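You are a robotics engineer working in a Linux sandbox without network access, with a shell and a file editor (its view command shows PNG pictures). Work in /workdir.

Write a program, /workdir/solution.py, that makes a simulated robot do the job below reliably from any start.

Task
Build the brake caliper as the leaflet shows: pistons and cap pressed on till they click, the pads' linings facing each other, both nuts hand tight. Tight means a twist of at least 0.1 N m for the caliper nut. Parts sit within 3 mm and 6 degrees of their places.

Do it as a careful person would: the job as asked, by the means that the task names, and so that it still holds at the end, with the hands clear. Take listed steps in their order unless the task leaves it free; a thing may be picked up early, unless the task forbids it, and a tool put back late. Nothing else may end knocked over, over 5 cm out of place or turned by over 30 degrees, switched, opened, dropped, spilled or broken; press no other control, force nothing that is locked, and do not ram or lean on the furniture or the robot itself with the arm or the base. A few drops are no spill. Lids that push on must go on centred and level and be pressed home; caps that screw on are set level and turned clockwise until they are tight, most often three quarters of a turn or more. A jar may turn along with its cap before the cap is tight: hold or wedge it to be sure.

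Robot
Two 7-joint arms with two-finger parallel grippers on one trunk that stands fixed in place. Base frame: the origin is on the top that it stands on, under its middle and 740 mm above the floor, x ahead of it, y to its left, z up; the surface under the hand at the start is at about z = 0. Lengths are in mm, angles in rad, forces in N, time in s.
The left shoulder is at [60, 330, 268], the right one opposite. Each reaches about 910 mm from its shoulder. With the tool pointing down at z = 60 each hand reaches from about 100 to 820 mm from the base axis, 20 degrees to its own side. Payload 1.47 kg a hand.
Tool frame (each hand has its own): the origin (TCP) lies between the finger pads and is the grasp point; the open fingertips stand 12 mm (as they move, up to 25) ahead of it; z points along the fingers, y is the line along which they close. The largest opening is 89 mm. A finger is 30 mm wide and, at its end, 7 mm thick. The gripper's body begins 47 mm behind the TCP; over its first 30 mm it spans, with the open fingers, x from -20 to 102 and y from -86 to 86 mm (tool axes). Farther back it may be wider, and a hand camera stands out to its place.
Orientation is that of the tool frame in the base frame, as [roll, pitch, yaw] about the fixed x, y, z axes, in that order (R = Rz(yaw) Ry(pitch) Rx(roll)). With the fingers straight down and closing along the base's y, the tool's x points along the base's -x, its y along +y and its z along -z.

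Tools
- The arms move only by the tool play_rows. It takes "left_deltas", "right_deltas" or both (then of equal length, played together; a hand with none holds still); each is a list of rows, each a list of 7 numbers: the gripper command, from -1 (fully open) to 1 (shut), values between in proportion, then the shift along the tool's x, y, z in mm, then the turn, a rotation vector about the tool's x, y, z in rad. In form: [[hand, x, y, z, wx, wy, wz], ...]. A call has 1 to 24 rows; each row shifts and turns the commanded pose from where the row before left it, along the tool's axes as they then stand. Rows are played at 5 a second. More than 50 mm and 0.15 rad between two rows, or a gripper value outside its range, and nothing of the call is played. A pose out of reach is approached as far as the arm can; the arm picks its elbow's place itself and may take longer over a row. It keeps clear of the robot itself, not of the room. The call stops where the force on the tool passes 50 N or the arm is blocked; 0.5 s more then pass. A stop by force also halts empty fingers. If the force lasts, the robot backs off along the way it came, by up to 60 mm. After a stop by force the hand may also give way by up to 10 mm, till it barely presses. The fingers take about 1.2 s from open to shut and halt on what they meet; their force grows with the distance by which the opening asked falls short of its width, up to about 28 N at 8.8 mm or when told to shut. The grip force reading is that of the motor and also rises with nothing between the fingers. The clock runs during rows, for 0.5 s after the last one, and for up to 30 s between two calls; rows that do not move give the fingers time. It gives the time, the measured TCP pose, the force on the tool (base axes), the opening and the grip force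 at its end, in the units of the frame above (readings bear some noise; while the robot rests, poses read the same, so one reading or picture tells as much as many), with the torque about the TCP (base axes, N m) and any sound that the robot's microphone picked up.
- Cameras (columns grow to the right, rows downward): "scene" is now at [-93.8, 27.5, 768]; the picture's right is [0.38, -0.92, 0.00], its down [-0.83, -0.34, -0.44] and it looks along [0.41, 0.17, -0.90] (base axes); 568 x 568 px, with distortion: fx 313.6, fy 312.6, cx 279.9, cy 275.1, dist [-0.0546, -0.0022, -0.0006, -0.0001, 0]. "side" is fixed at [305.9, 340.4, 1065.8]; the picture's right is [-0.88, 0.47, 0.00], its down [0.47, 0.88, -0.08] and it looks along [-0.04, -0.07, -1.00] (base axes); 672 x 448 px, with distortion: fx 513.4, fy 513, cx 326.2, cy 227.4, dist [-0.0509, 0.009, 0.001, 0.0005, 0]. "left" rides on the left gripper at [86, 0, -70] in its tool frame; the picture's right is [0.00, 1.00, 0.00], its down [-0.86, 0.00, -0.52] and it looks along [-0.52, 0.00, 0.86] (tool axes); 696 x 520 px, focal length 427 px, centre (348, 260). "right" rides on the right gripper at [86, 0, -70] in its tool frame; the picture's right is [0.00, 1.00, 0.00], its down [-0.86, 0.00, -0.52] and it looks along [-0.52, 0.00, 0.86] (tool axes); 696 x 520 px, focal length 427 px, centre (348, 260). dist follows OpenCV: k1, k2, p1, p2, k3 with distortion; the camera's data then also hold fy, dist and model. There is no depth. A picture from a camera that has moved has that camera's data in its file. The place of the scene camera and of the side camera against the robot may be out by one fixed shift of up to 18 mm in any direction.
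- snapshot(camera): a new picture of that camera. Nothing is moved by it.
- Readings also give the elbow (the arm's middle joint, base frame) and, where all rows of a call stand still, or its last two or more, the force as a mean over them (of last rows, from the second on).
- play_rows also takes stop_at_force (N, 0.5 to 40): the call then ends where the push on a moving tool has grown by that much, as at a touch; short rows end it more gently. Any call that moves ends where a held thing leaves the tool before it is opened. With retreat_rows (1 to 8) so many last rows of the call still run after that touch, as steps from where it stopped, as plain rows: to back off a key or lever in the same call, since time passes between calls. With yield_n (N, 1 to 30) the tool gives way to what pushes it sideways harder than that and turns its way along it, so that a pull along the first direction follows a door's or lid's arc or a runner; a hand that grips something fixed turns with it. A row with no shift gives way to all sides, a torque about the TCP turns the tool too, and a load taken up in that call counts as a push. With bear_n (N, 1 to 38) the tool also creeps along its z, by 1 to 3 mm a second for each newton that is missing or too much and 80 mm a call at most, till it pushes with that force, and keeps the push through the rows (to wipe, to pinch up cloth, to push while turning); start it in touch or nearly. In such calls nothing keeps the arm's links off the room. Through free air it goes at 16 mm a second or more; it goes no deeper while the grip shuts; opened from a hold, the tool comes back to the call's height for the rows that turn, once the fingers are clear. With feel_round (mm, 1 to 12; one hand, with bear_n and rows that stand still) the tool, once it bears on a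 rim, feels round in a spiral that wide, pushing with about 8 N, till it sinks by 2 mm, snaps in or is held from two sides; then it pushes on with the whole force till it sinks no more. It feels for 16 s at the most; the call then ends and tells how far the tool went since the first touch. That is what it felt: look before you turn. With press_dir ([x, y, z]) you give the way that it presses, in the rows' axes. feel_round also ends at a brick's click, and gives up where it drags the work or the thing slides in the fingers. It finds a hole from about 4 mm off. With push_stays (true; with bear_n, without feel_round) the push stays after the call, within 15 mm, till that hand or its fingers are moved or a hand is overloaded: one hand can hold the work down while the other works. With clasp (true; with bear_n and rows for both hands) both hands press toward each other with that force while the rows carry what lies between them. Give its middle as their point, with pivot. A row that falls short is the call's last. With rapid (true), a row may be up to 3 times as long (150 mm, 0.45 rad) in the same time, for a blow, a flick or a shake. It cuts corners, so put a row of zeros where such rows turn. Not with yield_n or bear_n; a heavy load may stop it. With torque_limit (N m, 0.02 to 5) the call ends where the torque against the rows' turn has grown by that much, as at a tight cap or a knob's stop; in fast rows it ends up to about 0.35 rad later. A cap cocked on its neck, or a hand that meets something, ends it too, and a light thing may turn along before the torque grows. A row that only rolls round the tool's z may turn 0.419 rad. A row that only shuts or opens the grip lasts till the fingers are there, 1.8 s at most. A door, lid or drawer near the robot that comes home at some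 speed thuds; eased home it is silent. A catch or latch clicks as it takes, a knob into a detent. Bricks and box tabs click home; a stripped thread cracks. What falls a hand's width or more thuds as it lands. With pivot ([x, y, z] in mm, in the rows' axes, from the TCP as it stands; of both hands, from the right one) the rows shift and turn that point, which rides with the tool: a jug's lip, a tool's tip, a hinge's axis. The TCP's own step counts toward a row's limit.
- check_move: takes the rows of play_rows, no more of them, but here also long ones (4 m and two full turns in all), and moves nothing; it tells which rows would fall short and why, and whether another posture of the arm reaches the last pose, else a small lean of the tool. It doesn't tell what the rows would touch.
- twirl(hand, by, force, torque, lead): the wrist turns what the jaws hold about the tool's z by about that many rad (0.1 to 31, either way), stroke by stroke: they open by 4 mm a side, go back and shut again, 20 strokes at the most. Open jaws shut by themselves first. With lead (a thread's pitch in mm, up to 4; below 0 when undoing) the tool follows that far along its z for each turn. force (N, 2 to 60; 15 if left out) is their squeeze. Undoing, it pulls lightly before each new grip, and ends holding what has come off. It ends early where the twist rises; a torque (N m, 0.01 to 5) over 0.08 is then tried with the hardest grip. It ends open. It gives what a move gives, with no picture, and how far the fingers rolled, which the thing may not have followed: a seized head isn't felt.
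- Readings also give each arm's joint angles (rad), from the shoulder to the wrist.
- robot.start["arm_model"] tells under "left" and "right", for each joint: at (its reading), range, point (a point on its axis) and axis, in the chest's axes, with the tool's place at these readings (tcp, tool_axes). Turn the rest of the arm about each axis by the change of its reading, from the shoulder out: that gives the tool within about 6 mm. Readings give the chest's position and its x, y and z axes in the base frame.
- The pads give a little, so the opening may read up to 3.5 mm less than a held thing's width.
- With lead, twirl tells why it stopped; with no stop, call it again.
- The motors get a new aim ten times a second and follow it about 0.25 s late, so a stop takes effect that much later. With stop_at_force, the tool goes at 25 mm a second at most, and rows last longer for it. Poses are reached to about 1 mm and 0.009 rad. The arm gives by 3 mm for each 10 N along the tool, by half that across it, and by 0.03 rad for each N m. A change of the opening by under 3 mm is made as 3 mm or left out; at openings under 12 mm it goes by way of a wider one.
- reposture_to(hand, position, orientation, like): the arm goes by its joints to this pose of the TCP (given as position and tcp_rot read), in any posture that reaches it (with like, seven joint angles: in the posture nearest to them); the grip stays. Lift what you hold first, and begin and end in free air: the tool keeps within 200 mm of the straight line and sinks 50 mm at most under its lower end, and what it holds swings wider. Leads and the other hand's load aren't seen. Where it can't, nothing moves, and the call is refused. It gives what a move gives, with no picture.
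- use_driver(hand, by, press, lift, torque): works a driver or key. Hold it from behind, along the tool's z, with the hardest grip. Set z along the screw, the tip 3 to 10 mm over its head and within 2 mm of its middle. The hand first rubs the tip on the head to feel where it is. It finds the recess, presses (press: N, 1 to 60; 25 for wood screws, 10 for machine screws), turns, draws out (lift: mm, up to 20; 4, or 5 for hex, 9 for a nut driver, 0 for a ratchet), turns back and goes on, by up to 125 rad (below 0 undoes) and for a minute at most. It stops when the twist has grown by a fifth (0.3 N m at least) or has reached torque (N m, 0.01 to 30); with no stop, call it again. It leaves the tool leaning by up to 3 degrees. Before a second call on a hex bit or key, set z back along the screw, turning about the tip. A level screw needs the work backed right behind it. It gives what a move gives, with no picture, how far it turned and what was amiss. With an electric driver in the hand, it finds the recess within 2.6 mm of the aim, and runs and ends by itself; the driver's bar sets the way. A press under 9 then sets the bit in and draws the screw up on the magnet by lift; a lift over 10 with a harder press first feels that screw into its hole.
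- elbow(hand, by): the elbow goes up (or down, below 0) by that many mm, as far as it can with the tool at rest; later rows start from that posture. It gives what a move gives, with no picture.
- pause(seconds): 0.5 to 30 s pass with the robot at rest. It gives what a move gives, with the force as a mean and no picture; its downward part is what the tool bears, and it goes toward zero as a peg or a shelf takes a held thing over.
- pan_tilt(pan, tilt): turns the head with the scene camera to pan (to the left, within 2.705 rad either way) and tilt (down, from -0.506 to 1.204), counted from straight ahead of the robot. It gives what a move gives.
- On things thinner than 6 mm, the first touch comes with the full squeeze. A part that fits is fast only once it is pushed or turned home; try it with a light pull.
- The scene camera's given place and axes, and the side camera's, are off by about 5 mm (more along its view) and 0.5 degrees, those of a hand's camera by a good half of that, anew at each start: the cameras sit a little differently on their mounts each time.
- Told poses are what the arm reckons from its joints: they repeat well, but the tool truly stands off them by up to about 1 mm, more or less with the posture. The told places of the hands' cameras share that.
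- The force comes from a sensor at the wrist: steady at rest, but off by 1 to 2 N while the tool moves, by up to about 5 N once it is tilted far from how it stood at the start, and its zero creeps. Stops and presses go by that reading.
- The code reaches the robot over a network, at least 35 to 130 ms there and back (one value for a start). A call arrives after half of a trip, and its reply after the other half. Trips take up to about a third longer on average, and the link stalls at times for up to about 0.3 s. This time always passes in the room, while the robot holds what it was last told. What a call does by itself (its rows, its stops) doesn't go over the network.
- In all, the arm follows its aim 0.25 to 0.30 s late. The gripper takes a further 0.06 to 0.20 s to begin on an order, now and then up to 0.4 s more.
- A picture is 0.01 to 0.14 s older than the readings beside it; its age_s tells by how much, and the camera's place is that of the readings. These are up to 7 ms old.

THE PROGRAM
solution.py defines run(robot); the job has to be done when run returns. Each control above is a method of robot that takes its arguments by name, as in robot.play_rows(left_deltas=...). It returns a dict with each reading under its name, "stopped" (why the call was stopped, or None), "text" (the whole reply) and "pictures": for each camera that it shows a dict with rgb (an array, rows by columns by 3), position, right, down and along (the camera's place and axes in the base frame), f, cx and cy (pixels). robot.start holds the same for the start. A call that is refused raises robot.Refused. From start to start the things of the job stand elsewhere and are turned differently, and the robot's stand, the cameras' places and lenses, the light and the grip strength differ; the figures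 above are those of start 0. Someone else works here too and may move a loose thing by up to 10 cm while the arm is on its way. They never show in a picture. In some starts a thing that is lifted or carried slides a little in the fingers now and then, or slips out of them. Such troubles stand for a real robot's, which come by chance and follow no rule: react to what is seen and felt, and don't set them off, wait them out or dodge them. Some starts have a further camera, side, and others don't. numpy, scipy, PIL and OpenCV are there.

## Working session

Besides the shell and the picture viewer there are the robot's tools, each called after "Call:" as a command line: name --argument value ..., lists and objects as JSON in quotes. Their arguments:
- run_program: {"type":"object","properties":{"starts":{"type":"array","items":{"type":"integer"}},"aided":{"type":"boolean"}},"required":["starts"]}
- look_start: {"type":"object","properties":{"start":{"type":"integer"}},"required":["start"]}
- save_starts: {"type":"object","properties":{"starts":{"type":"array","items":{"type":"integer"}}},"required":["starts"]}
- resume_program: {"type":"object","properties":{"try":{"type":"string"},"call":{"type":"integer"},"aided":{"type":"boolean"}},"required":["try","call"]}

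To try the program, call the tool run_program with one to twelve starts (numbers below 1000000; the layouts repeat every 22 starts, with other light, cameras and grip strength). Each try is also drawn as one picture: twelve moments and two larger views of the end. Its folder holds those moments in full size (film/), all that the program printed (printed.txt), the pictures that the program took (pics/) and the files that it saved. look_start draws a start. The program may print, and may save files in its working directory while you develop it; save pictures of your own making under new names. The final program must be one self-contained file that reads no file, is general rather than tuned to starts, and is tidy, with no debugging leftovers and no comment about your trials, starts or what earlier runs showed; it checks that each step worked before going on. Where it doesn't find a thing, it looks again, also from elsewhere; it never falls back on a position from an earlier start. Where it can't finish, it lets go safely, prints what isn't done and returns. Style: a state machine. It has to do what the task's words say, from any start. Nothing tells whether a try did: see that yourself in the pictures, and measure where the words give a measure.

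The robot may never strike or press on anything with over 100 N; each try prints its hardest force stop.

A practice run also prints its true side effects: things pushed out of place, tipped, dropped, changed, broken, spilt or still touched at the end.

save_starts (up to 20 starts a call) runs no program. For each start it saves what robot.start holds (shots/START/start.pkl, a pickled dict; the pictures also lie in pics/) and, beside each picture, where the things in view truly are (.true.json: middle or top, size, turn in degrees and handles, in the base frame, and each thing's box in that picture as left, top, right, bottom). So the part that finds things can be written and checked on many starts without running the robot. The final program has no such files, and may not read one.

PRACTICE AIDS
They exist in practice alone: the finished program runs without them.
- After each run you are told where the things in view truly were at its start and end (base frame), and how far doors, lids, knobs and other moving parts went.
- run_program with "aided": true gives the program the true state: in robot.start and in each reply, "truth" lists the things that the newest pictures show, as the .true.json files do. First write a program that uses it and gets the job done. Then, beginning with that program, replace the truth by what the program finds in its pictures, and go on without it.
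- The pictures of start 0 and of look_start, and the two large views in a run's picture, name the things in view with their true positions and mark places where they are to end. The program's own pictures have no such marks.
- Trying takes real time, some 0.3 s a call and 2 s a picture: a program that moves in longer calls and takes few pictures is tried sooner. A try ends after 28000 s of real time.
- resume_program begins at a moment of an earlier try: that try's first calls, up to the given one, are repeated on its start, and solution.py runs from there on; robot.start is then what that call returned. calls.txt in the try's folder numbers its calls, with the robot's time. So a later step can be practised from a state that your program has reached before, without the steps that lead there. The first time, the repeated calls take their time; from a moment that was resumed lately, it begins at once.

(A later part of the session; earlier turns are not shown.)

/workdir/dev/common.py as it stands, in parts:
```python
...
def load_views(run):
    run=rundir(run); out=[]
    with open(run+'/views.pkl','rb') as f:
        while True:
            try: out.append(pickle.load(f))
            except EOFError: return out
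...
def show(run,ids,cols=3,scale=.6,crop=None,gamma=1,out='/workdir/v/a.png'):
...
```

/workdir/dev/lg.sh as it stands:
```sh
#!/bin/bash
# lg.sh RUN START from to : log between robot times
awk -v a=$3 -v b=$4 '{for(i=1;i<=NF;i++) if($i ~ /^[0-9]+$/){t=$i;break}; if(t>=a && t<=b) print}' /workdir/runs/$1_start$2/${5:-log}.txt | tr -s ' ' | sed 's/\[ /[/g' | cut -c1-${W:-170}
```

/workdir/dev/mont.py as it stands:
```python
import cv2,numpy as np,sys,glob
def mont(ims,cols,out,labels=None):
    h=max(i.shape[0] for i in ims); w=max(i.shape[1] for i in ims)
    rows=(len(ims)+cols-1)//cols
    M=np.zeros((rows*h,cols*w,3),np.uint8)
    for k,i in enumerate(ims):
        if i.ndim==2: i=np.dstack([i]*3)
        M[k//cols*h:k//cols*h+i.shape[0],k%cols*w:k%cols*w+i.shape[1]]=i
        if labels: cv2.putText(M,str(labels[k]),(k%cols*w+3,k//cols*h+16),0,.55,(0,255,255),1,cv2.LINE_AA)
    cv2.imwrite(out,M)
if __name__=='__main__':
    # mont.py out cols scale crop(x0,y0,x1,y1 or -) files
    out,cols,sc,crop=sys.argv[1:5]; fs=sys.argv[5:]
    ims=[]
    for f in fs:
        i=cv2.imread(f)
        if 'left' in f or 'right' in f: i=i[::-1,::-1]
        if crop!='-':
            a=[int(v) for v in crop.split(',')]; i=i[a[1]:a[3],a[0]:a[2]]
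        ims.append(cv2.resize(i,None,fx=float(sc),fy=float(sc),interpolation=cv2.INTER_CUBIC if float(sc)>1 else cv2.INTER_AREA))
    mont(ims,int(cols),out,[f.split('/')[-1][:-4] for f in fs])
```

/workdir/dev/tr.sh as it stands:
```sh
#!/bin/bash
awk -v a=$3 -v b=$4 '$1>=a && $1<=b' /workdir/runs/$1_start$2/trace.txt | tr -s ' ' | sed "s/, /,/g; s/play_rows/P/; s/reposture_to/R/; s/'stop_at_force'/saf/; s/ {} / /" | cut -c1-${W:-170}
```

```bash
cd /workdir; cat dev/src/b_shapes.py dev/src/c_vision.py; cat dev/common.py
```

```text
# --------------------------------------------------------------------------- what the things look like

SIDES = (1, -1)
BOARD_TOP, DECK, TOWER_TOP, STUD_TOP = 9.0, 56.0, 84.0, 120.0
BORES = [(18.5 * side, -6.0) for side in SIDES]
PIN_HOLES = [(26.0 * side, 20.5) for side in SIDES]
STUDS = [(57.0 * side, 0.0) for side in SIDES]
EARS = [(26.0 * side, 18.5) for side in SIDES]
CASTING = hull(rectangle(-40, 40, -28, 28), *[circle(16, stud) for stud in STUDS])


def body_shape():
    deck = hull(rectangle(-40, 40, -28, 28), rectangle(-42.5, 42.5, -26.7, 26.7))
    layers = [Layer(rectangle(-85, 85, -55, 55), 0, 13, edges="t"), Layer(CASTING, 27.5, DECK - 5, edges="b"),
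              Layer(deck, DECK - 5, DECK, [circle(3.7, hole) for hole in PIN_HOLES], "t")]
    for side, stud in zip(SIDES, STUDS):
        tower = hull(circle(16, stud), [(42.5 * side, 26.7), (42.5 * side, -26.7)])
        layers += [Layer(tower, DECK - 5, TOWER_TOP, edges="t"),
                   Layer(circle(3.8, stud), TOWER_TOP, STUD_TOP - 1, edges="s"),
                   Layer(circle(3.0, stud), STUD_TOP - 1, STUD_TOP, edges="t")]
    return Shape(layers, 2.0, [Layer(circle(17, bore), DECK, DECK, edges="t") for bore in BORES])


def half_layers(z):
    return [Layer(CASTING, z, z + 22, [circle(4.5, stud) for stud in STUDS], "tb"),
            *[Layer(circle(13.3, (19.2 * side, 0)), z + 22, z + 24.5, edges="t") for side in SIDES],
            Layer(circle(5, corners=6), z + 22, z + 27, edges="t"), Layer(circle(2.5), z + 27, z + 36, edges="ts")]


def pad_shape(plate, lining):
    return Shape([Layer(rectangle(-38, 38, -25.9, 11.1, 4.2), *plate, edges="tb"),
                  *[Layer(rectangle(*sorted((1.05 * side, 35.4 * side)), -23.9, 8.7, 1.2), *lining, edges="tb") for side in SIDES],
                  *[Layer(hull(circle(7.85, ear), circle(7.85, (ear[0], 8))), *plate, [circle(4.3, ear)], "tb") for ear in EARS]], 1.5)


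BODY_SHAPE = body_shape()
HALF_SHAPE = Shape(half_layers(0))
CLOSED_BODY_SHAPE = Shape(BODY_SHAPE.layers + half_layers(TOWER_TOP))
LOWER_PAD_SHAPE, UPPER_PAD_SHAPE = pad_shape((0, 4), (4, 8.7)), pad_shape((5, 9), (0, 5))
PISTON_SHAPE = Shape([Layer(circle(15), 0, 1, edges=""), Layer(circle(16), 1, 4, edges="bs"),
                      Layer(circle(16), 4, 21.4, [circle(12.4)], "s"), Layer(circle(15.6), 21.4, 22, [circle(12.4)], "t")], 1.5)
PISTON_MOUTH = Shape([Layer(circle(12.4), 21.9, 22, edges="t")], 1.5)
PIN_SHAPE = Shape([Layer(circle(1.95), 0, 1.5, edges="b"), Layer(circle(3.4), 1.5, 43.5),
                   Layer(circle(1.95), 43.5, 45, edges="t")], 1.2)
NUT_SHAPE = Shape([Layer(circle(8.5), 0, 1.2, [circle(4.3)], "tb"),
                   Layer(circle(7.5, corners=6), 1.2, 12, [circle(4.3)], "ts")], 1.0)
CAP_SHAPE = Shape([Layer(circle(6), 0, 11.5), Layer(circle(5), 11.5, 13, edges="t")], 1.0)

SOCKETS = [(45, -50), (85, -50)]
PAD_BOARD_SHAPE = Shape([Layer(rectangle(-115, 115, -90, 90), 0, BOARD_TOP, edges="t"),
                         *[Layer(rectangle(x - 3, x + 3, 18, 62), 8, 16.5, edges="") for x in (-70, -40, 40, 70)],
                         *[Layer(circle(20.5, (x, -50)), 8, 12, [circle(17, (x, -50))], "") for x in (-75, -12)],
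                         *[Layer(circle(9, at), 8, 23, [circle(4, at)], "t") for at in SOCKETS]], 4.0)
PARTS_BOARD_SHAPE = Shape([Layer(rectangle(-95, 95, -90, 90), 0, BOARD_TOP, edges="t"),
                           *[Layer(rectangle(x - 4, x + 4, 15, 65), 8, 18, edges="t") for x in (-30, 30)],
                           *[Layer(circle(3.3, (x, -50)), 8, 16, edges="") for x in (-55, 0, 55)]], 4.0)
LEAFLET_SHAPE = Shape([Layer(hull([(-96, 0), (96, 0), (0, 265)]), -210, 210)], 10.0)


def resting(shape, pose):
    """The pose shifted till the shape stands on the plane z = 0 with its centre over the origin."""
    return shift(*-apply(pose, shape.centre)[:2], -apply(pose, shape.corners)[:, 2].min()) @ pose


def rests(shape, tilt=0, headings=(0,), spins=(0,)):
    """Ways to lie on the table with the given tilt of the shape's z; the angles are in degrees."""
    return [resting(shape, turn(Z * a) @ turn(Y * b) @ turn(Z * c))
            for a, b, c in np.radians(list(itertools.product(headings, [tilt], spins)))]


def tinted(lowest_hue, highest_hue, saturation):
    """A test for colours between red (hue 0) and yellow (hue 1)."""
    def test(colours, _):
        red, green, blue = np.moveaxis(colours, -1, 0)
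        hue = (green - blue) / np.maximum(red - blue, 1)
        return (hue > lowest_hue) & (hue < highest_hue) & (red - blue > saturation * red + 3)
    return test


def black(colours, surroundings):
    return colours.max(-1) < 0.7 * np.percentile(surroundings.max(-1), 70)


def grey(colours, _):
    return ~ORANGE(colours, None)


def standing_out(colours, surroundings):
    unlike = norm(np.log(colours + 15)[:, None] - np.log(surroundings + 15))
    return (np.percentile(unlike, 20, axis=1) > 0.15) & ~ORANGE(colours, None)


def brass(colours, surroundings):
    return standing_out(colours, surroundings) & tinted(0.4, 1.0, 0.3)(colours, None)


def any_colour(colours, _):
    return np.ones(len(colours), bool)


@dataclass(eq=False)
class Kind:
    """A sort of thing; `upright` and `fallen` are the ways it may lie, `wobble` how far it may tilt from them."""

    name: str
    shape: Shape
    colour: callable
    wobble: float
    upright: list
    fallen: list = field(default_factory=list)


RED, ORANGE, COPPER = tinted(-0.4, 0.2, 0.2), tinted(0.12, 0.5, 0.6), tinted(0.1, 0.7, 0.42)
FINELY, COARSELY = range(0, 180, 5), range(0, 360, 20)
LEAFLET = Kind("leaflet", LEAFLET_SHAPE, any_colour, 0.001, rests(LEAFLET_SHAPE, 90, range(50, 131, 3), [90]))
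PAD_BOARD = Kind("pad board", PAD_BOARD_SHAPE, any_colour, 0.001, rests(PAD_BOARD_SHAPE, 0, FINELY))
PARTS_BOARD = Kind("parts board", PARTS_BOARD_SHAPE, any_colour, 0.001, rests(PARTS_BOARD_SHAPE, 0, FINELY))
BODY = Kind("caliper body", BODY_SHAPE, any_colour, 0.001, rests(BODY_SHAPE, 0, FINELY))
CLOSED_BODY = replace(BODY, shape=CLOSED_BODY_SHAPE)
HALF = Kind("outer half", HALF_SHAPE, RED, 0.2, rests(HALF_SHAPE, 0, FINELY))
LOWER_PAD = Kind("pad with its lining up", LOWER_PAD_SHAPE, grey, 0.1, rests(LOWER_PAD_SHAPE, 0, range(0, 360, 6)))
UPPER_PAD = Kind("pad with its lining down", UPPER_PAD_SHAPE, COPPER, 0.1, rests(UPPER_PAD_SHAPE, 0, range(0, 360, 6)))
PISTON = Kind("piston", PISTON_SHAPE, any_colour, 0.05, rests(PISTON_SHAPE), rests(PISTON_SHAPE, 90, range(0, 360, 10)))
PIN = Kind("pin", PIN_SHAPE, brass, 0.05, rests(PIN_SHAPE), rests(PIN_SHAPE, 90, FINELY))
NUT = Kind("nut", NUT_SHAPE, standing_out, 0.15, rests(NUT_SHAPE, 0, range(0, 60, 15)),
           rests(NUT_SHAPE, 37, COARSELY, (0, 30)) + rests(NUT_SHAPE, 98, COARSELY, (0, 30)))
CAP = Kind("cap", CAP_SHAPE, black, 0.05, rests(CAP_SHAPE), rests(CAP_SHAPE, 90, COARSELY))
FLAT_PARTS = (LOWER_PAD, UPPER_PAD, HALF)


@dataclass(eq=False)
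class Thing:
    kind: Kind
    pose: np.ndarray
    score: float = 0.0

    @property
    def shape(self):
        return self.kind.shape

    @property
    def centre(self):
        return apply(self.pose, self.shape.centre)

    def distance(self, points):
        return self.shape.distance(apply(inverse(self.pose), points))

    def hides(self, points, eye):
        return self.shape.hides(*(apply(inverse(self.pose), p) for p in (points, eye)))


# --------------------------------------------------------------------------- pictures

class View:
    """A picture with its camera; `blind` marks the pixels that are left out."""

    def __init__(self, picture, pose):
        self.picture, self.rgb, self.pose = picture, picture["rgb"], pose
        self.focal = np.array([picture["f"], picture.get("fy", picture["f"])])
        self.middle = np.array([picture["cx"], picture["cy"]]) - 0.5
        self.warp = picture.get("dist", (0, 0))[:2]
        self.size = np.array(self.rgb.shape[1::-1])
        self.blind = np.zeros(self.rgb.shape[:2], np.uint8)
        self.smooth = cv2.GaussianBlur(self.rgb.astype(np.float32), (0, 0), 0.7)
        self._directions = None

    @property
    def eye(self):
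        return self.pose[:3, 3]

    def project(self, points):
        local = (points - self.eye) @ self.pose[:3, :3]
        flat = local[..., :2] / np.maximum(local[..., 2:], 1.0)
        square = np.minimum((flat ** 2).sum(-1, keepdims=True), 3.0)
        return flat * (1 + self.warp[0] * square + self.warp[1] * square ** 2) * self.focal + self.middle

    def on_plane(self, pixels, z):
        seen = flat = (np.asarray(pixels, float) - self.middle) / self.focal
        for _ in range(5):
            square = (flat ** 2).sum(-1, keepdims=True)
            flat = seen / (1 + self.warp[0] * square + self.warp[1] * square ** 2)
        rays = flat @ self.pose[:3, :2].T + self.pose[:3, 2]
        return self.eye + rays * (z - self.eye[2]) / np.minimum(rays[..., 2:], -0.05)

    def shows(self, pixels, border=3):
        inside = ((pixels > border) & (pixels < self.size - 1 - border)).all(-1)
        index = np.clip(pixels, 0, self.size - 1).astype(int)
        return inside & (self.blind[index[..., 1], index[..., 0]] == 0)

    def blank(self, points):
        """Leaves out the part of the picture that the points span."""
        pixels = np.clip(self.project(points), -3000, 3000).round().astype(np.int32)
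        cv2.fillConvexPoly(self.blind, cv2.convexHull(pixels), 1)

    def scale_at(self, point):
        """Pixels to the millimetre."""
        return self.focal[0] / max((point - self.eye) @ self.pose[:3, 2], 1.0)

    def from_above(self, low, high, scale):
        """The table between two corners as this camera would see it if it were turned to look straight down."""
        x, y = np.meshgrid(np.arange(low[0], high[0], 1 / scale), np.arange(high[1], low[1], -1 / scale))
        pixels = self.project(np.dstack([x, y, 0 * x]))
        blur = max(0.35 * self.scale_at([x.mean(), y.mean(), 0]) / scale, 0.1)
        picture = {"rgb": sample(cv2.GaussianBlur(self.rgb, (0, 0), blur), pixels), "f": scale * self.eye[2],
                   "cx": (self.eye[0] - low[0]) * scale + 0.5, "cy": (high[1] - self.eye[1]) * scale + 0.5}
        view = View(picture, shift(*self.eye) @ turn(PI * X))
        view.blind[~self.shows(pixels)] = 1
        return view

    @property
    def directions(self):
        """For each pixel the doubled angle of its edge's normal as a complex number, 0 where it is flat."""
        if self._directions is None:
            tone = np.log(self.smooth + 25)
            gx, gy = (cv2.Sobel(tone, cv2.CV_32F, dx, 1 - dx, scale=1 / 8) for dx in (1, 0))
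            power = (gx * gx + gy * gy).sum(2)
            floor = max(8 * np.median(power), 3e-4)
            self._directions = ((gx * gx - gy * gy).sum(2) + 2j * (gx * gy).sum(2)) / (power + floor)
            self._directions[self.blind > 0] = 0
        return self._directions


def sample(image, pixels):
    grid = np.asarray(pixels, np.float32).reshape(len(pixels), -1, 2)
    values = cv2.remap(image, grid, None, cv2.INTER_LINEAR, borderMode=cv2.BORDER_REPLICATE)
    return values.reshape(*np.shape(pixels)[:-1], -1)


def drawn_edges(view, shape, pose, others=(), outline_only=False):
    """The edge samples of a shape that a view should show: indices, pixels and normals in the picture."""
    index = shape.visible(apply(inverse(pose), view.eye), outline_only)
    for other in others:
        index = index[~other.hides(apply(pose, shape.points[index]), view.eye)]
    pixels = view.project(apply(pose, shape.points[index]))
    along = view.project(apply(pose, shape.points[index] + shape.tangents[index])) - pixels
    kept = norm(along) > 0.12 * view.scale_at(apply(pose, shape.centre))
    return index[kept], pixels[kept], unit(along[kept]) @ [[0, 1], [-1, 0]]


def measured_edges(view, shape, pose, reach, others=(), outline_only=False):
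    """Follows each drawn edge sample up to `reach` pixels to the edge in the picture.

    Gives the samples' points, the pixels found, the normals and how clear each edge is (0 to 1).
    """
    index, pixels, normals = drawn_edges(view, shape, pose, others, outline_only)
    kept = view.shows(pixels)
    index, pixels, normals = index[kept], pixels[kept], normals[kept]
    if len(index) == 0:
        return np.zeros((0, 3)), pixels, normals, np.zeros(0)
    offsets = np.arange(-np.ceil(reach) - 2, np.ceil(reach) + 2.1, 0.5)
    line = pixels[:, None] + normals[:, None] * offsets[:, None]
    sideways = (normals @ [[0, 1], [-1, 0]])[:, None]
    profile = np.mean([sample(view.smooth, line + sideways * k) for k in (-1, 0, 1)], axis=0)
    profile /= profile.mean(1, keepdims=True) + 25
    step = norm(profile[:, 4:-2] - profile[:, 2:-4])
    ridge = (profile[:, 3:-3] - np.maximum(profile[:, :-6], profile[:, 6:]))[..., 1:].sum(2)
    strength = np.where(shape.is_line[index, None], ridge, step)
    before, here, after = strength[:, :-2], strength[:, 1:-1], strength[:, 2:]
    offsets = offsets[4:-4]
    clarity = np.maximum(here, 0) / (np.maximum(here, 0) + 0.06) * ((here >= before) & (here > after))
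    best = np.arange(len(index)), (clarity * np.exp(-0.7 * (offsets / reach) ** 2)).argmax(1)
    fine = 0.25 * (after[best] - before[best]) / np.maximum(2 * here[best] - before[best] - after[best], 1e-6)
    found = pixels + normals * (offsets[best[1]] + np.clip(fine, -0.25, 0.25))[:, None]
    return shape.points[index], found, normals, clarity[best]


def fit(views, shape, pose, slack, reaches=(6, 4, 2.5, 1.5), others=(), outline_only=False):
    """Moves a pose till the shape's edges lie on those in the views.

    `slack` tells how far each of the six coordinates may be out.
    """
    start, stiffness = pose, 1 / np.square(slack)
    for reach in reaches:
        edges = [measured_edges(view, shape, pose, reach, others, outline_only) for view in views]
        for _ in range(4):
            matrix, pull = np.diag(stiffness), -stiffness * difference(pose, start)
            for view, (points, found, normals, clarity) in zip(views, edges):
                world = apply(pose, points)
                pixels = view.project(world)
                miss = ((found - pixels) * normals).sum(1)
                slope = np.stack([((view.project(world + 0.1 * axis) - pixels) * normals).sum(1) * 10
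                                  for axis in (X, Y, Z)], 1)
                jacobian = np.c_[slope, np.cross(world - pose[:3, 3], slope)]
                weight = clarity ** 2 / (1 + (miss / (0.4 * reach)) ** 2) ** 2
                matrix += (jacobian.T * weight) @ jacobian
                pull += (jacobian.T * weight) @ miss
            pose = nudged(pose, np.linalg.solve(matrix, pull))
    return pose


def balanced(normals):
    """Weights under which no single direction of edges outvotes the others."""
    sectors = (np.angle((normals @ [1, 1j]) ** 2) % (2 * PI) * 3 / PI).astype(int)
    weights = 1 / (np.bincount(sectors)[sectors] + 0.08 * len(normals))
    return weights / weights.sum()


def likeness(view, shape, pose, others=(), outline_only=False):
    """How well the picture's edges run along the shape's (1 at best), and what share of them is in view."""
    index, pixels, normals = drawn_edges(view, shape, pose, others, outline_only)
    kept = view.shows(pixels)
    if kept.sum() < 8:
        return 0.0, 0.0
    pixels, normals = pixels[kept], normals[kept]
    near = np.round(pixels[:, None] + normals[:, None] * np.array([[-0.8], [0], [0.8]])).astype(int)
    expected = (normals @ [1, -1j]) ** 2
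    agreement = (view.directions[near[..., 1], near[..., 0]] * expected[:, None]).real.max(1)
    return float(agreement @ balanced(normals)), kept.mean()


def slide(view, shape, pose, radius, others=(), outline_only=False):
    """Slides the shape's drawn edges up to `radius` pixels over the picture: the best score and its shift."""
    _, pixels, normals = drawn_edges(view, shape, pose, others, outline_only)
    if len(pixels) < 8:
        return 0.0, np.zeros(2)
    radius = int(radius)
    pixels = np.round(np.clip(pixels, -view.size, 2 * view.size)).astype(int)
    low, high = pixels.min(0), pixels.max(0) + 1
    pattern = np.zeros((high - low)[::-1], np.complex64)
    np.add.at(pattern, (pixels[:, 1] - low[1], pixels[:, 0] - low[0]), (normals @ [1, 1j]) ** 2 * balanced(normals))
    planes = [a.view(np.float32).reshape(*a.shape, 2) for a in (view.directions, pattern)]
    cut = np.float32([[1, 0, radius - low[0]], [0, 1, radius - low[1]]])
    window = cv2.warpAffine(planes[0], cut, tuple(high - low + 2 * radius), flags=cv2.INTER_NEAREST)
    _, score, _, where = cv2.minMaxLoc(cv2.matchTemplate(window, planes[1], cv2.TM_CCORR))
    return score, np.array(where, float) - radius


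def search(view, shape, poses, radius, others=()):
    """Slides each pose up to `radius` mm level with the table: (score, pose) pairs, the best first."""
    results = []
    for pose in poses:
        centre = apply(pose, shape.points.mean(0))
        score, offset = slide(view, shape, pose, radius * view.scale_at(centre), others)
        results.append((score, shift(*(view.on_plane(view.project(centre) + offset, centre[2]) - centre)) @ pose))
    return sorted(results, key=lambda result: -result[0])
import glob,os,sys,pickle
D=os.path.dirname(os.path.abspath(__file__)); sys.path.insert(0,D)
for _f in sorted(glob.glob(D+'/src/*.py')): exec(compile(open(_f).read(),_f,'exec'))
from mont import mont
np.set_printoptions(precision=2,suppress=True,linewidth=200)
def camT(c): return frame(Rotation.from_matrix(np.array([c['right'],c['down'],c['along']]).T).as_matrix(),c['position'])
def tcpT(o,h): return frame(Rotation.from_euler('xyz',o[h+'_tcp_rot']).as_matrix(),o[h+'_position'])
_a=np.arcsin(.517)
M0=frame(np.array([[0,1,0],[-np.cos(_a),0,-np.sin(_a)],[-np.sin(_a),0,np.cos(_a)]]).T,[86,0,-70])
def overlay(view,items,size=400,pad=10,flip=True,gamma=1,oo=False,box=None):
    px=[drawn_edges(view,s,p,outline_only=oo)[1] for s,p in items]; al=np.vstack(px)
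    lo,hi=(al.min(0)-pad,al.max(0)+pad) if box is None else (np.array(box[:2]),np.array(box[2:])); k=size/(hi-lo).max()
    A=np.float32([[k,0,-lo[0]*k],[0,k,-lo[1]*k]])
    im=cv2.warpAffine(np.ascontiguousarray(view.rgb[:,:,::-1]),A,tuple(np.ceil((hi-lo)*k).astype(int)),flags=cv2.INTER_CUBIC)
    if gamma!=1: im=(255*(im/255.)**gamma).astype(np.uint8)
    for i,p in enumerate(px):
        for q in (p-lo)*k: cv2.circle(im,tuple(np.round(q*16).astype(int)),10,[(0,255,0),(255,255,0),(255,0,255)][i%3],-1,cv2.LINE_AA,4)
    return np.ascontiguousarray(im[::-1,::-1]) if flip else im
import re as _re
def _parts():
    s=open(D+'/src/g_arm.py').read(); s=s[s.index('    def spare('):]; s=s[:s.index('\n\n')]
    s=s.replace('return np.min([','return np.array([').replace('], axis=0)',']).T').replace('def spare','def parts')
    exec('if 1:\n'+s,globals()); Arm.parts=parts
_parts()
class FakeRobot:
    def __init__(s,n): s.start=pickle.load(open(f'/workdir/shots/{n}/start.pkl','rb'))
def load_views(run):
    run=rundir(run); out=[]
    with open(run+'/views.pkl','rb') as f:
        while True:
            try: out.append(pickle.load(f))
            except EOFError: return out
def mkview(d):
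    v=View(dict(d,rgb=cv2.imdecode(d['png'],1)),d['pose']); v.d=d
    for finger in finger_corners(d['gap']): cv2.fillConvexPoly(v.blind,cv2.convexHull(v.project(apply(d['tool'],finger)).round().astype(np.int32)),1)
    return v
def show(run,ids,cols=3,scale=.6,crop=None,gamma=1,out='/workdir/v/a.png'):
    V=load_views(run); ims=[]
    for i in ids:
        im=cv2.imdecode(V[i]['png'],1)[::-1,::-1,::-1]
        if crop: im=im[crop[1]:crop[3],crop[0]:crop[2]]
        im=(255*(im/255.)**gamma).astype(np.uint8)
        ims.append(cv2.resize(im,None,fx=scale,fy=scale,interpolation=cv2.INTER_AREA if scale<1 else cv2.INTER_CUBIC))
    mont(ims,cols,out,list(ids))

def rundir(run):
    if isinstance(run,str): return run
    if isinstance(run,tuple): return f'/workdir/runs/{run[0]:03d}_start{run[1]}'
    return glob.glob(f'/workdir/runs/{int(run):03d}_*')[0]
KINDS={k.name:k for k in (BODY,HALF,LOWER_PAD,UPPER_PAD,PISTON,PIN,NUT,CAP,PAD_BOARD,PARTS_BOARD,LEAFLET)}
def things_of(d):
    return [Thing(KINDS[n],d['tool']@d['grasp'] if held else p) for n,p,held in d['things'] if n in KINDS]
def held_of(d):
    return next((Thing(KINDS[n],d['tool']@d['grasp']) for n,p,held in d['things'] if held),None)
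def body_of(d): return next(t for t in things_of(d) if t.kind is BODY)
```

```bash
cd /workdir; for s in 304 309 348 335 351; do echo "== $s"; grep -v '^$' runs/031_start$s/printed.txt | cut -c1-120 | uniq -c; done; grep -n '!!' runs/031_start304/log.txt | cut -c1-200
```

```text
== 304
      1 Setback: the outer half slipped out of the fingers
      7 Setback: the outer half is not where it was
      1 Not done: outer half, nut, nut, cap
== 309
      1 Setback: the pad with its lining up slipped out of the fingers
      3 Setback: the pad with its lining up is not where it was
      1 Setback: the pad with its lining up sits wrongly
      3 Setback: the pad with its lining up is not where it was
      1 Not done: pad with its lining up, pad with its lining down, outer half, nut, nut, cap
== 348
      1 Setback: the pad with its lining down slipped out of the fingers
      4 Setback: no way to take the pad with its lining down
      1 Setback: the pad with its lining down is not where it was
      2 Setback: no way to take the pad with its lining down
      1 Not done: pad with its lining down, outer half, nut, nut, cap
== 335
      1 Setback: the body is not to be seen
      1 Setback: the piston slipped out of the fingers
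      3 Setback: the body is not to be seen
      1 Setback: no way to look at it
      1 Setback: stopped (left hand): the arm was blocked; the commanded pose is now the measured one
      1 Setback: stopped (right hand): the force on the tool passed its limit at 62 N (the readings are from after the stop); th
      1 Setback: stopped (right hand): the force on the tool passed its limit at 58 N (the readings are from after the stop); th
      1 Setback: stopped (right hand): the force on the tool passed its limit at 56 N (the readings are from after the stop); th
      1 Setback: stopped (right hand): the force on the tool passed its limit at 52 N (the readings are from after the stop); th
      1 The caliper is built.
== 351
      1 Setback: the cap is not where it was
      1 Setback: the body is not to be seen
      1 The caliper is built.
88:648 !! insert Setback('the outer half slipped out of the fingers')
95:757 !! inspect Setback('the outer half is not where it was')
102:875 !! inspect Setback('the outer half is not where it was')
109:993 !! inspect Setback('the outer half is not where it was')
116:1105 !! inspect Setback('the outer half is not where it was')
123:1217 !! inspect Setback('the outer half is not where it was')
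130:1346 !! inspect Setback('the outer half is not where it was')
137:1446 !! inspect Setback('the outer half is not where it was')
```

```bash
cd /workdir; W=260 dev/lg.sh 031 304 610 880; dev/tr.sh 031 304 630 655; ls runs/031_start304 runs/031_start304/film
```

```text
v52 646 == pick uter half cpu2 left [0. 0. 25.91] lean 9.13 gap 55.2 27.2 q6 1.34 
648 !! insert Setback('the outer half slipped out of the fingers')
650 == recover uter half cpu0
v53 v54 v55 v56 702 == survey uter half cpu88 eaflet[486, 115, 133]0.66 cloth[509, -270, 55]0.00 r body[222, 13, 60]0.89 piston[203, 16, 49]0.80 piston[239, 23, 49]0.87 pin[200, -11, 61]0.77 pin[251, -2, 61]0.78 ing up[222, 11, 64]0.82 g down[222, 11, 74]0.87 
v57 v58 740 body [-0.1 1.28 -1.03 0.13 -0.06 0.07] z -0.96 0.78 0.75
740 pinned uter half [-0.25 -0.22 0.15] tilt 0.87 0.12
740 pinned uter half [-2.14 -2.31 -4.64] tilt 1.8 0.12
v59 v60 757 pinned uter half [5.05 2.99 -13.25] tilt 5.54 0.3
757 !! inspect Setback('the outer half is not where it was')
763 == recover uter half cpu0
v61 v62 v63 v64 817 == survey uter half cpu107 eaflet[491, 116, 132]0.66 cloth[509, -270, 55]0.00 r body[222, 14, 60]0.89 piston[203, 16, 49]0.80 piston[239, 23, 49]0.87 pin[200, -11, 60]0.77 pin[251, -2, 60]0.78 ing up[223, 11, 64]0.82 g down[223, 11, 73]0.87
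v65 v66 860 body [-0.32 0.81 -0.72 0.04 0.14 0.03] z -0.77 0.78 0.76
860 pinned uter half [0.15 0.53 -0.81] tilt 1.06 0.14
860 pinned uter half [-3.58 1.09 -2.84] tilt 3.63 0.12
v67 v68 875 pinned uter half [0.37 -0.15 0.8 ] tilt 9.71 0.27
875 !! inspect Setback('the outer half is not where it was')
630.5 R left [461.6,87.6,340.3] F [0.9,0.1,-1.1] M [0.02,0.13,0.07] gap 71.9 0.1 
631.6 R left [435.7,-52.9,277.6] F [0.8,0.4,-0.8] M [-0.01,0.1,0.04] gap 71.9 0.2 
633.6 R left [372.9,-172.8,190.4] F [0.5,0.2,-0.8] M [0.0,0.08,0.02] gap 71.9 0.0 
634.6 R left [275.0,-261.6,91.1] F [0.6,0.8,-0.6] M [-0.1,0.11,0.02] gap 71.9 0.0 
635.7 pause right {'seconds': 0.5} [347.0,-413.4,359.4] F [-0.1,0.2,-0.1] M [-0.03,-0.02,0.0] gap 88.9 0.1 
638.0 P left [276.2,-260.7,66.1] F [0.5,0.2,-0.9] M [-0.01,0.08,0.01] gap 71.9 0.0 
640.4 P left {saf: 5} [275.7,-260.1,44.7] F [0.5,0.5,-0.7] M [-0.06,0.09,0.02] gap 71.9 0.1 
642.0 P left {saf: 4} [275.8,-260.2,40.6] F [0.7,0.4,-0.8] M [-0.04,0.12,0.03] gap 71.9 0.0 
644.0 P left [275.3,-260.4,42.0] F [0.1,-1.4,1.8] M [0.02,0.04,0.01] gap 55.2 27.7 
645.8 P left [275.2,-260.2,91.1] F [0.4,0.8,-5.0] M [-0.11,0.07,0.01] gap 55.2 27.2 
647.5 R left [300.9,-192.2,148.6] F [0.4,0.5,-1.0] M [-0.05,0.09,0.02] gap 26.4 1.6 stopped (left hand): the held thing left the tool 
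648.9 P left [300.9,-192.9,148.5] F [0.5,0.5,-1.0] M [-0.05,0.1,0.02] gap 32.3 0.0 
650.1 P left [300.6,-192.8,169.9] F [0.7,0.1,-0.9] M [0.0,0.12,0.02] gap 32.3 0.0 
655.0 R left [370.0,-117.9,268.5] F [0.9,0.7,-1.0] M [-0.12,0.17,0.01] gap 32.3 0.1 
runs/031_start304:
calls.txt
film
film.png
log.txt
pics
printed.txt
solution.py
trace.txt
views.pkl

runs/031_start304/film:
00_0s.png
01_37s.png
02_102s.png
03_182s.png
04_259s.png
05_368s.png
06_564s.png
07_773s.png
08_968s.png
09_1129s.png
10_1315s.png
11_1465s.png
```

```bash
cd /workdir/dev; python3 -c "
from common import *
show((31,304),[52,53,54,62],2,0.8)"; cd ..;  W=200 dev/lg.sh 031 309 0 2000 | grep -n -E '!!|pick' | head -20;  W=200 dev/lg.sh 031 348 0 2000 | grep -n -E '!!|pick|inspect' | tail -22
```

```text
5:v8 131 == pick piston cpu9 left [-0. -0. 34.85] lean 0.07 gap 32.1 28.1 q6 1.14 
20:v16 261 == pick piston cpu12 left [9.72 -0. 34.61] lean 10.03 gap 31.3 27.5 q6 1.65 
42:v29 495 == pick pin cpu19 left [2. 0. 52.72] lean 20.0 gap 6.8 27.4 q6 1.88 
55:v36 606 == pick pin cpu19 left [24. 0. 52.72] lean 20.23 gap 6.8 27.5 q6 2.09 
68:v43 695 == pick lining up cpu1 left [0. 7.4 24.47] lean 0.03 gap 36.7 26.9 q6 0.73 
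69:709 !! insert Setback('the pad with its lining up slipped out of the fingers')
76:810 !! inspect Setback('the pad with its lining up is not where it was')
83:921 !! inspect Setback('the pad with its lining up is not where it was')
90:1034 !! inspect Setback('the pad with its lining up is not where it was')
100:1152 !! inspect Setback('the pad with its lining up is not where it was')
107:1263 !! inspect Setback('the pad with its lining up is not where it was')
114:1367 !! inspect Setback('the pad with its lining up is not where it was')
35:331 == inspect pin cpu4 [174.93 149.85 31.77] tilt 0.25 score 0.84
36:v25 354 == pick pin cpu8 right [13.37 -0. 54.44] lean 9.68 gap 6.7 28.0 q6 0.85 
48:396 == inspect pin cpu4 [174.65 189.76 31.65] tilt 0.13 score 0.83
49:v32 419 == pick pin cpu7 right [13.52 0. 54.44] lean 10.03 gap 6.7 27.8 q6 0.94 
61:498 == inspect lining up cpu8 [270.99 289.94 22.95] tilt 0.0 score 0.85
62:v39 515 == pick lining up cpu0 right [0. 7.4 24.47] lean 0.11 gap 36.8 27.9 q6 1.11 
74:562 == inspect ning down cpu4 [271.08 179.78 23.16] tilt 0.0 score 0.89
75:v46 578 == pick ning down cpu0 right [-0. 7.4 25.97] lean 0.15 gap 36.8 28.0 q6 0.84 
76:582 !! insert Setback('the pad with its lining down slipped out of the fingers')
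83:677 == inspect ning down cpu5 [263.03 87.77 10.64] tilt 16.15 score 0.77
84:677 !! pick Setback('no way to take the pad with its lining down')
91:796 == inspect ning down cpu4 [262.88 87.76 9.62] tilt 14.82 score 0.83
92:796 !! pick Setback('no way to take the pad with its lining down')
99:922 == inspect ning down cpu6 [263.41 87.56 10.38] tilt 15.59 score 0.73
100:922 !! pick Setback('no way to take the pad with its lining down')
107:1044 == inspect ning down cpu6 [262.87 87.62 10.38] tilt 14.29 score 0.86
108:1044 !! pick Setback('no way to take the pad with its lining down')
115:1175 !! inspect Setback('the pad with its lining down is not where it was')
122:1287 == inspect ning down cpu4 [262.96 87.95 10.86] tilt 16.4 score 0.7
123:1287 !! pick Setback('no way to take the pad with its lining down')
130:1392 == inspect ning down cpu3 [263.09 87.69 9.64] tilt 14.9 score 0.84
131:1392 !! pick Setback('no way to take the pad with its lining down')
```

View /workdir/v/a.png

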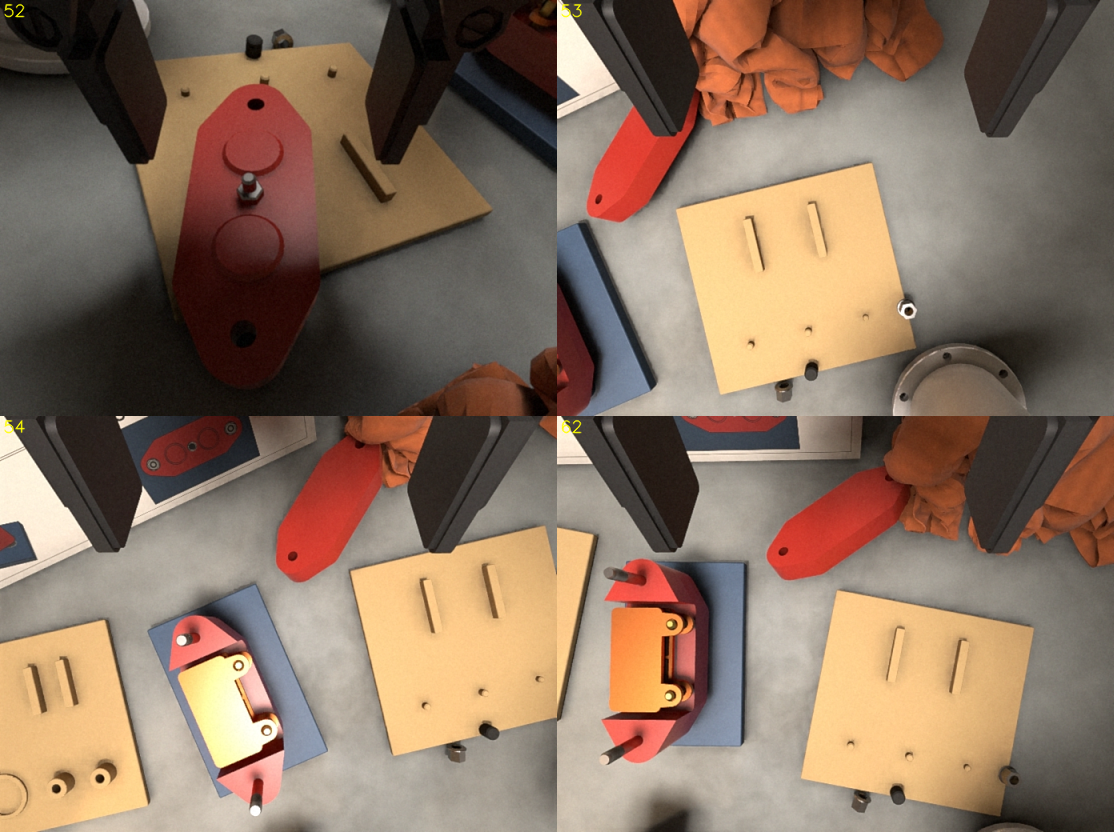

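```bash
cd /workdir; dev/tr.sh 031 309 690 712; dev/tr.sh 031 348 574 585; cd dev; python3 -c "
from common import *
ims=[]
for run,ids in (((31,309),[46,54]),((31,348),[53,54])):
    V=load_views(run)
    for i in ids: ims.append(cv2.resize(cv2.imdecode(V[i]['png'],1)[::-1,::-1,::-1],None,fx=.8,fy=.8,interpolation=cv2.INTER_AREA))
mont(ims,2,'/workdir/v/a.png')"; cd ..; for d in runs/0[2-3]*; do s=$(grep -h 'slipped' $d/printed.txt | sed 's/Setback: the //; s/ slipped.*//' | tr '\n' ','); [ -n "$s" ] && echo "$d $s $(tail -1 $d/printed.txt | cut -c1-30)"; done; ls -d runs/0[2-3]* | wc -l
```

```text
690.1 P left {saf: 5} [268.4,499.8,46.6] F [-0.5,-1.2,-0.7] M [0.19,-0.07,-0.02] gap 52.9 0.1 
691.5 P left {saf: 4} [268.4,500.6,43.2] F [-0.7,-1.1,-0.9] M [0.17,-0.11,-0.02] gap 52.9 0.0 
693.4 P left [268.4,500.6,43.2] F [-0.6,-0.8,-0.8] M [0.18,-0.14,0.0] gap 36.7 27.3 
695.0 P left [268.5,499.8,92.9] F [-0.7,-1.4,-2.0] M [0.2,-0.1,-0.02] gap 36.7 26.9 
701.7 R left [283.8,562.8,130.2] F [-0.4,-1.5,-1.8] M [0.24,-0.06,-0.03] gap 33.2 28.1 
703.0 R left [322.2,595.7,176.6] F [0.0,-1.4,-1.9] M [0.2,-0.02,0.01] gap 33.2 28.0 
704.4 R left [367.8,592.6,215.8] F [0.6,-1.3,-2.1] M [0.19,0.03,0.1] gap 33.2 27.5 
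705.9 R left [402.6,559.7,235.9] F [1.1,-1.6,-2.6] M [0.26,0.02,0.2] gap 33.2 28.1 
707.0 R left [410.7,536.8,237.7] F [1.3,-1.6,-2.3] M [0.21,0.04,0.23] gap 32.7 27.9 
708.0 R left [410.2,511.9,232.8] F [1.4,-1.6,-2.0] M [0.18,0.07,0.24] gap 32.7 27.5 
709.4 R left [401.8,490.0,225.7] F [1.6,-1.8,-1.0] M [0.25,0.05,0.25] gap 6.8 1.5 stopped (left hand): the held thing left the tool {'heard': 'thud'}
710.6 P left [401.9,489.6,226.0] F [1.3,-1.7,-1.1] M [0.23,0.02,0.22] gap 12.7 0.0 
574.6 P right {saf: 4} [262.7,179.6,45.2] F [-0.2,-0.6,0.1] M [0.1,-0.02,0.0] gap 52.8 0.0 
576.1 P right [262.8,179.6,45.3] F [0.1,-0.4,0.2] M [0.09,-0.04,0.0] gap 36.8 27.9 
577.9 P right [262.6,179.6,95.5] F [-0.3,-0.6,-1.3] M [0.09,-0.03,0.0] gap 36.8 28.0 
580.4 R right [242.7,109.1,231.1] F [-0.3,-0.6,-0.9] M [0.09,-0.04,-0.01] gap 36.8 27.9 
581.7 R right [223.1,22.5,156.0] F [-0.2,-0.6,0.4] M [0.1,-0.02,0.0] gap 0.0 14.9 stopped (right hand): the held thing left the tool {'heard': 'thud'}
582.7 P right [223.1,22.8,156.1] F [-0.3,-0.6,0.3] M [0.09,-0.04,-0.01] gap 6.1 0.1 
583.7 P right [222.8,22.5,169.8] F [-0.3,-0.6,-0.1] M [0.1,-0.04,0.0] gap 6.1 0.1 
runs/021_start228 outer half, Not done: outer half, nut, nut
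runs/021_start232 outer half, Not done: outer half, nut, nut
runs/021_start237 outer half,outer half, Not done: nut, nut, cap
runs/023_start228 outer half, The caliper is built.
runs/030_start232 piston, The caliper is built.
runs/030_start309 piston,piston, Not done: piston, piston, pin,
runs/030_start312 piston, The caliper is built.
runs/031_start304 outer half, Not done: outer half, nut, nut
runs/031_start309 pad with its lining up, Not done: pad with its lining 
runs/031_start335 piston, The caliper is built.
runs/031_start348 pad with its lining down, Not done: pad with its lining 
59
```

View /workdir/v/a.png

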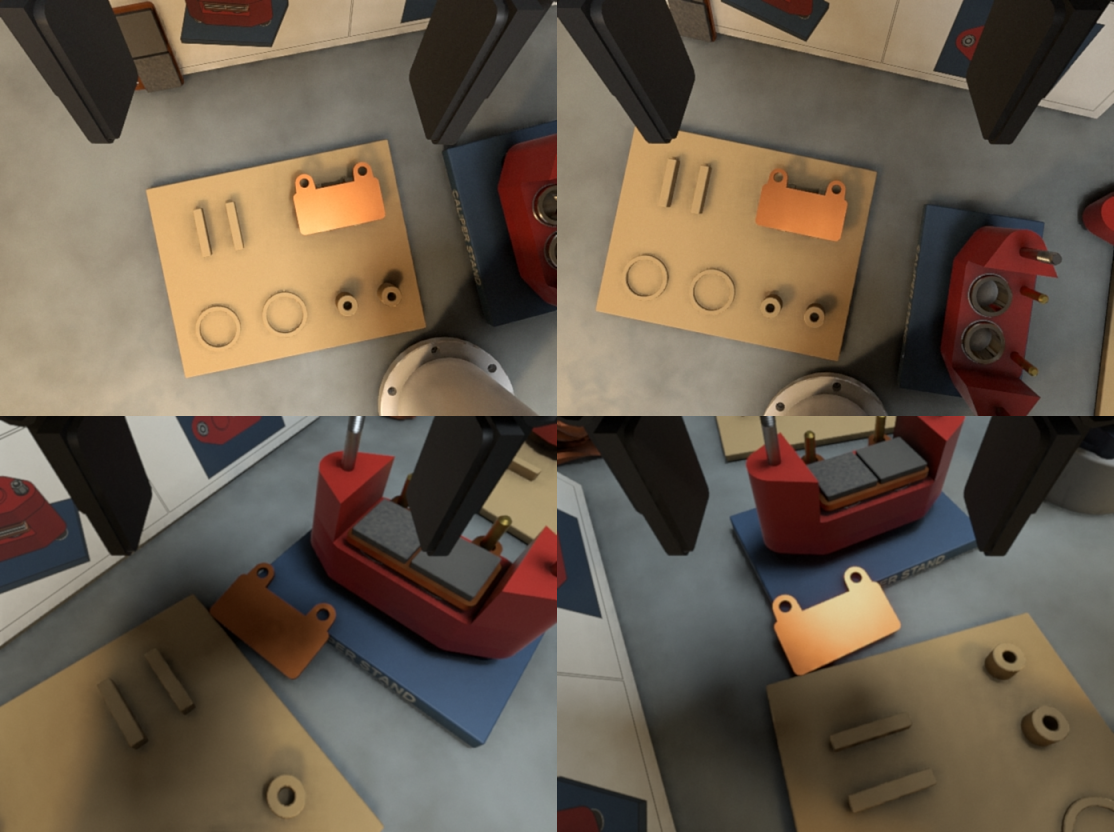

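```bash
cd /workdir; W=150 dev/lg.sh 031 335 0 1500 | grep -E '!!|==' | head -40; W=150 dev/lg.sh 031 351 0 2500 | grep -E '!!' ; grep -n -E 'block|limit' runs/031_start335/trace.txt | cut -c1-60
```

```text
v0 v1 v2 v3 53 !! survey Setback('the body is not to be seen')
53 == recover piston cpu0
v4 v5 v6 v7 119 == survey piston cpu139 eaflet[559, 364, 133]0.36 cloth[516, -87, 55]0.00 r body[192, 202, 60]0.90 board[226, 436, 11]0.75 board[225, 
172 == inspect piston cpu3 [175.12 509.95 20.37] tilt 0.0 score 0.94
v12 191 == pick piston cpu4 left [-0. -0. 34.85] lean 0.09 gap 32.0 27.9 q6 1.74 
304 == insert piston cpu4 q6 1.57
321 == press piston cpu1 True
345 == check piston cpu3
369 == inspect piston cpu5 [208.47 462.17 20.5 ] tilt 0.0 score 0.9
v22 404 == pick piston cpu19 left [-16.47 0. 33.89] lean 20.0 gap 30.8 0.1 q6 1.03 
405 !! insert Setback('the piston slipped out of the fingers')
408 == recover piston cpu0
v23 v24 v25 v26 448 !! survey Setback('the body is not to be seen')
448 == recover piston cpu0
v27 v28 v29 v30 514 !! survey Setback('the body is not to be seen')
514 == recover piston cpu0
v31 v32 v33 v34 595 !! survey Setback('the body is not to be seen')
595 == recover piston cpu0
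v35 v36 v37 v38 666 == survey piston cpu119 eaflet[318, 224, 133]0.39 cloth[517, -87, 55]0.00 r body[192, 202, 60]0.90 piston[191, 182, 49]0.94 board[
729 == inspect piston cpu5 [207.99 462.36 18.67] tilt 0.0 score 0.85
v43 755 == pick piston cpu10 left [7.7 0. 37.56] lean 10.08 gap 31.2 27.4 q6 1.5 
779 == insert piston cpu4 q6 1.64
821 == press piston cpu3 True
838 == check piston cpu6
838 !! inspect Setback('no way to look at it')
843 == recover pin cpu0
v49 v50 880 !! survey Setback('stopped (left hand): the arm was blocked; the commanded pose is now the measured one')
880 == recover pin cpu0
v51 v52 v53 930 == survey pin cpu104 eaflet[497, 361, 132]0.53 cloth[516, -85, 55]0.00 r body[192, 202, 60]0.90 piston[191, 182, 49]0.94 piston[182, 2
962 == recover pin cpu0
v54 v55 996 !! survey Setback('stopped (right hand): the force on the tool passed its limit at 58 N (the readings are from after the stop); the comman
996 == recover pin cpu0
v56 v57 1014 !! survey Setback('stopped (right hand): the force on the tool passed its limit at 56 N (the readings are from after the stop); the comma
1014 == recover pin cpu0
v58 v59 1037 !! survey Setback('stopped (right hand): the force on the tool passed its limit at 52 N (the readings are from after the stop); the comma
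1037 == recover pin cpu0
v60 v61 v62 v63 1078 == survey pin cpu126 eaflet[498, 361, 132]0.54 cloth[518, -85, 55]0.00 r body[192, 202, 60]0.90 piston[190, 182, 49]0.94 piston[1
1134 == inspect pin cpu3 [174.94 389.95 30.74] tilt 0.25 score 0.89
v68 1168 == pick pin cpu16 left [24. 0. 52.72] lean 20.4 gap 6.8 27.6 q6 2.0 
1203 == insert pin cpu3 q6 1.26
1384 !! inspect Setback('the cap is not where it was')
v75 v76 v77 v78 1431 !! survey Setback('the body is not to be seen')
417:879.5 reposture_to left {} [385.6, 316.1, 251.4] F [-0.4
445:961.7 reposture_to right {} [346.8, -421.6, 362.5] F [1.
462:995.5 reposture_to right {} [346.6, -423.7, 360.9] F [0.
473:1014.2 reposture_to right {} [345.4, -424.6, 360.3] F [1
483:1036.9 reposture_to right {} [344.0, -428.2, 360.6] F [0
```

```bash
cd /workdir; ls runs/031_start335/pics | grep scene | head -20; dev/tr.sh 031 335 872 881; dev/tr.sh 031 335 955 963;  dev/tr.sh 031 335 396 408; cd dev; python3 -c "
from common import *
import glob
from PIL import Image
ims=[np.array(Image.open(sorted(glob.glob('/workdir/runs/031_start335/pics/*scene*.png'))[1]).convert('RGB'))[:416]]
V=load_views((31,335))
for i in (2,3,50): ims.append(cv2.resize(cv2.imdecode(V[i]['png'],1)[::-1,::-1,::-1],None,fx=.8,fy=.8,interpolation=cv2.INTER_AREA))
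mont(ims,2,'/workdir/v/a.png')
for n,p,h in V[60]['things']: print(n,p[:3,3])"
```

```text
000_scene.json
000_scene.png
009_scene.json
009_scene.png
049_scene.json
049_scene.png
291_scene.json
291_scene.png
322_scene.json
322_scene.png
354_scene.json
354_scene.png
385_scene.json
385_scene.png
501_scene.json
501_scene.png
527_scene.json
527_scene.png
560_scene.json
560_scene.png
872.6 R left [102.2,715.4,130.9] F [-0.8,0.2,-0.5] M [-0.05,-0.17,0.04] gap 46.4 0.0 
874.4 R left [240.4,647.2,114.4] F [-1.0,0.6,0.1] M [-0.04,-0.17,0.07] gap 46.4 0.0 
875.5 R left [346.2,542.1,133.1] F [-1.1,0.8,0.8] M [0.03,-0.16,0.1] gap 46.4 0.1 
876.7 R left [387.5,436.1,157.1] F [-1.1,1.4,1.1] M [0.13,-0.12,0.13] gap 46.4 0.1 
878.0 R left [399.4,354.0,210.7] F [-1.1,1.3,1.6] M [0.27,-0.12,0.14] gap 46.4 0.0 
879.5 R left [385.6,316.1,251.4] F [-0.4,1.6,1.8] M [0.33,-0.15,0.07] gap 46.4 0.0 stopped (left hand): the arm was blocked [-1.084,0.759,0.651,1.963,0.723,2.117,-1.688] 
880.5 P left [386.4,315.7,252.0] F [-0.4,1.4,1.5] M [0.28,-0.13,0.06] gap 52.4 0.0 {'the left wrist leant on something,up to 14 N': ''}
961.7 R right [346.8,-421.6,362.5] F [1.4,9.9,5.3] M [-1.22,0.22,-0.03] gap 88.8 0.1 stopped (right hand): the force on the tool passed its limit at 62 N (the readings ar
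396.5 P left [204.6,462.7,72.1] F [0.8,0.3,-1.1] M [-0.06,0.17,0.03] gap 48.0 0.0 
398.9 P left {saf: 5} [204.7,462.9,50.6] F [0.7,0.5,-0.6] M [-0.09,0.14,0.04] gap 48.0 0.1 
400.5 P left {saf: 4} [205.0,462.7,47.0] F [0.9,0.7,-0.9] M [-0.11,0.19,0.05] gap 48.0 0.0 
401.9 P left [205.0,462.7,47.0] F [1.0,0.6,-0.7] M [-0.08,0.19,0.04] gap 31.6 28.7 
403.6 P left [204.7,463.0,97.3] F [0.5,0.2,-0.6] M [-0.05,0.12,0.03] gap 30.8 0.1 
404.8 R left [204.4,462.7,97.1] F [0.9,0.5,-0.8] M [-0.08,0.18,0.04] gap 0.0 22.9 stopped (left hand): the held thing left the tool 
406.0 P left [204.4,462.7,97.1] F [1.1,0.4,-0.7] M [-0.07,0.19,0.04] gap 6.0 0.1 
407.9 P left [204.7,462.3,147.1] F [0.8,0.3,-1.1] M [-0.05,0.17,0.03] gap 6.0 0.1 
leaflet [497.38 361.33  -0.  ]
cloth [492.05 -71.16   0.  ]
caliper body [192.36 201.7   -0.03]
piston [190.77 182.31  37.97]
piston [182.18 218.3   37.96]
pad board [248.06 -18.85  -0.  ]
parts board [226.39 413.36  -0.  ]
pad with its lining up [276.27 -96.65  18.  ]
pad with its lining down [272.66 385.98   9.01]
outer half [266.87  22.07  17.53]
pin [284.16 -34.08  12.4 ]
pin [288.46 375.56   9.  ]
cap [216.96 -55.71   9.  ]
nut [157.15 -15.75   9.  ]
nut [125.81 -91.41   0.  ]
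```

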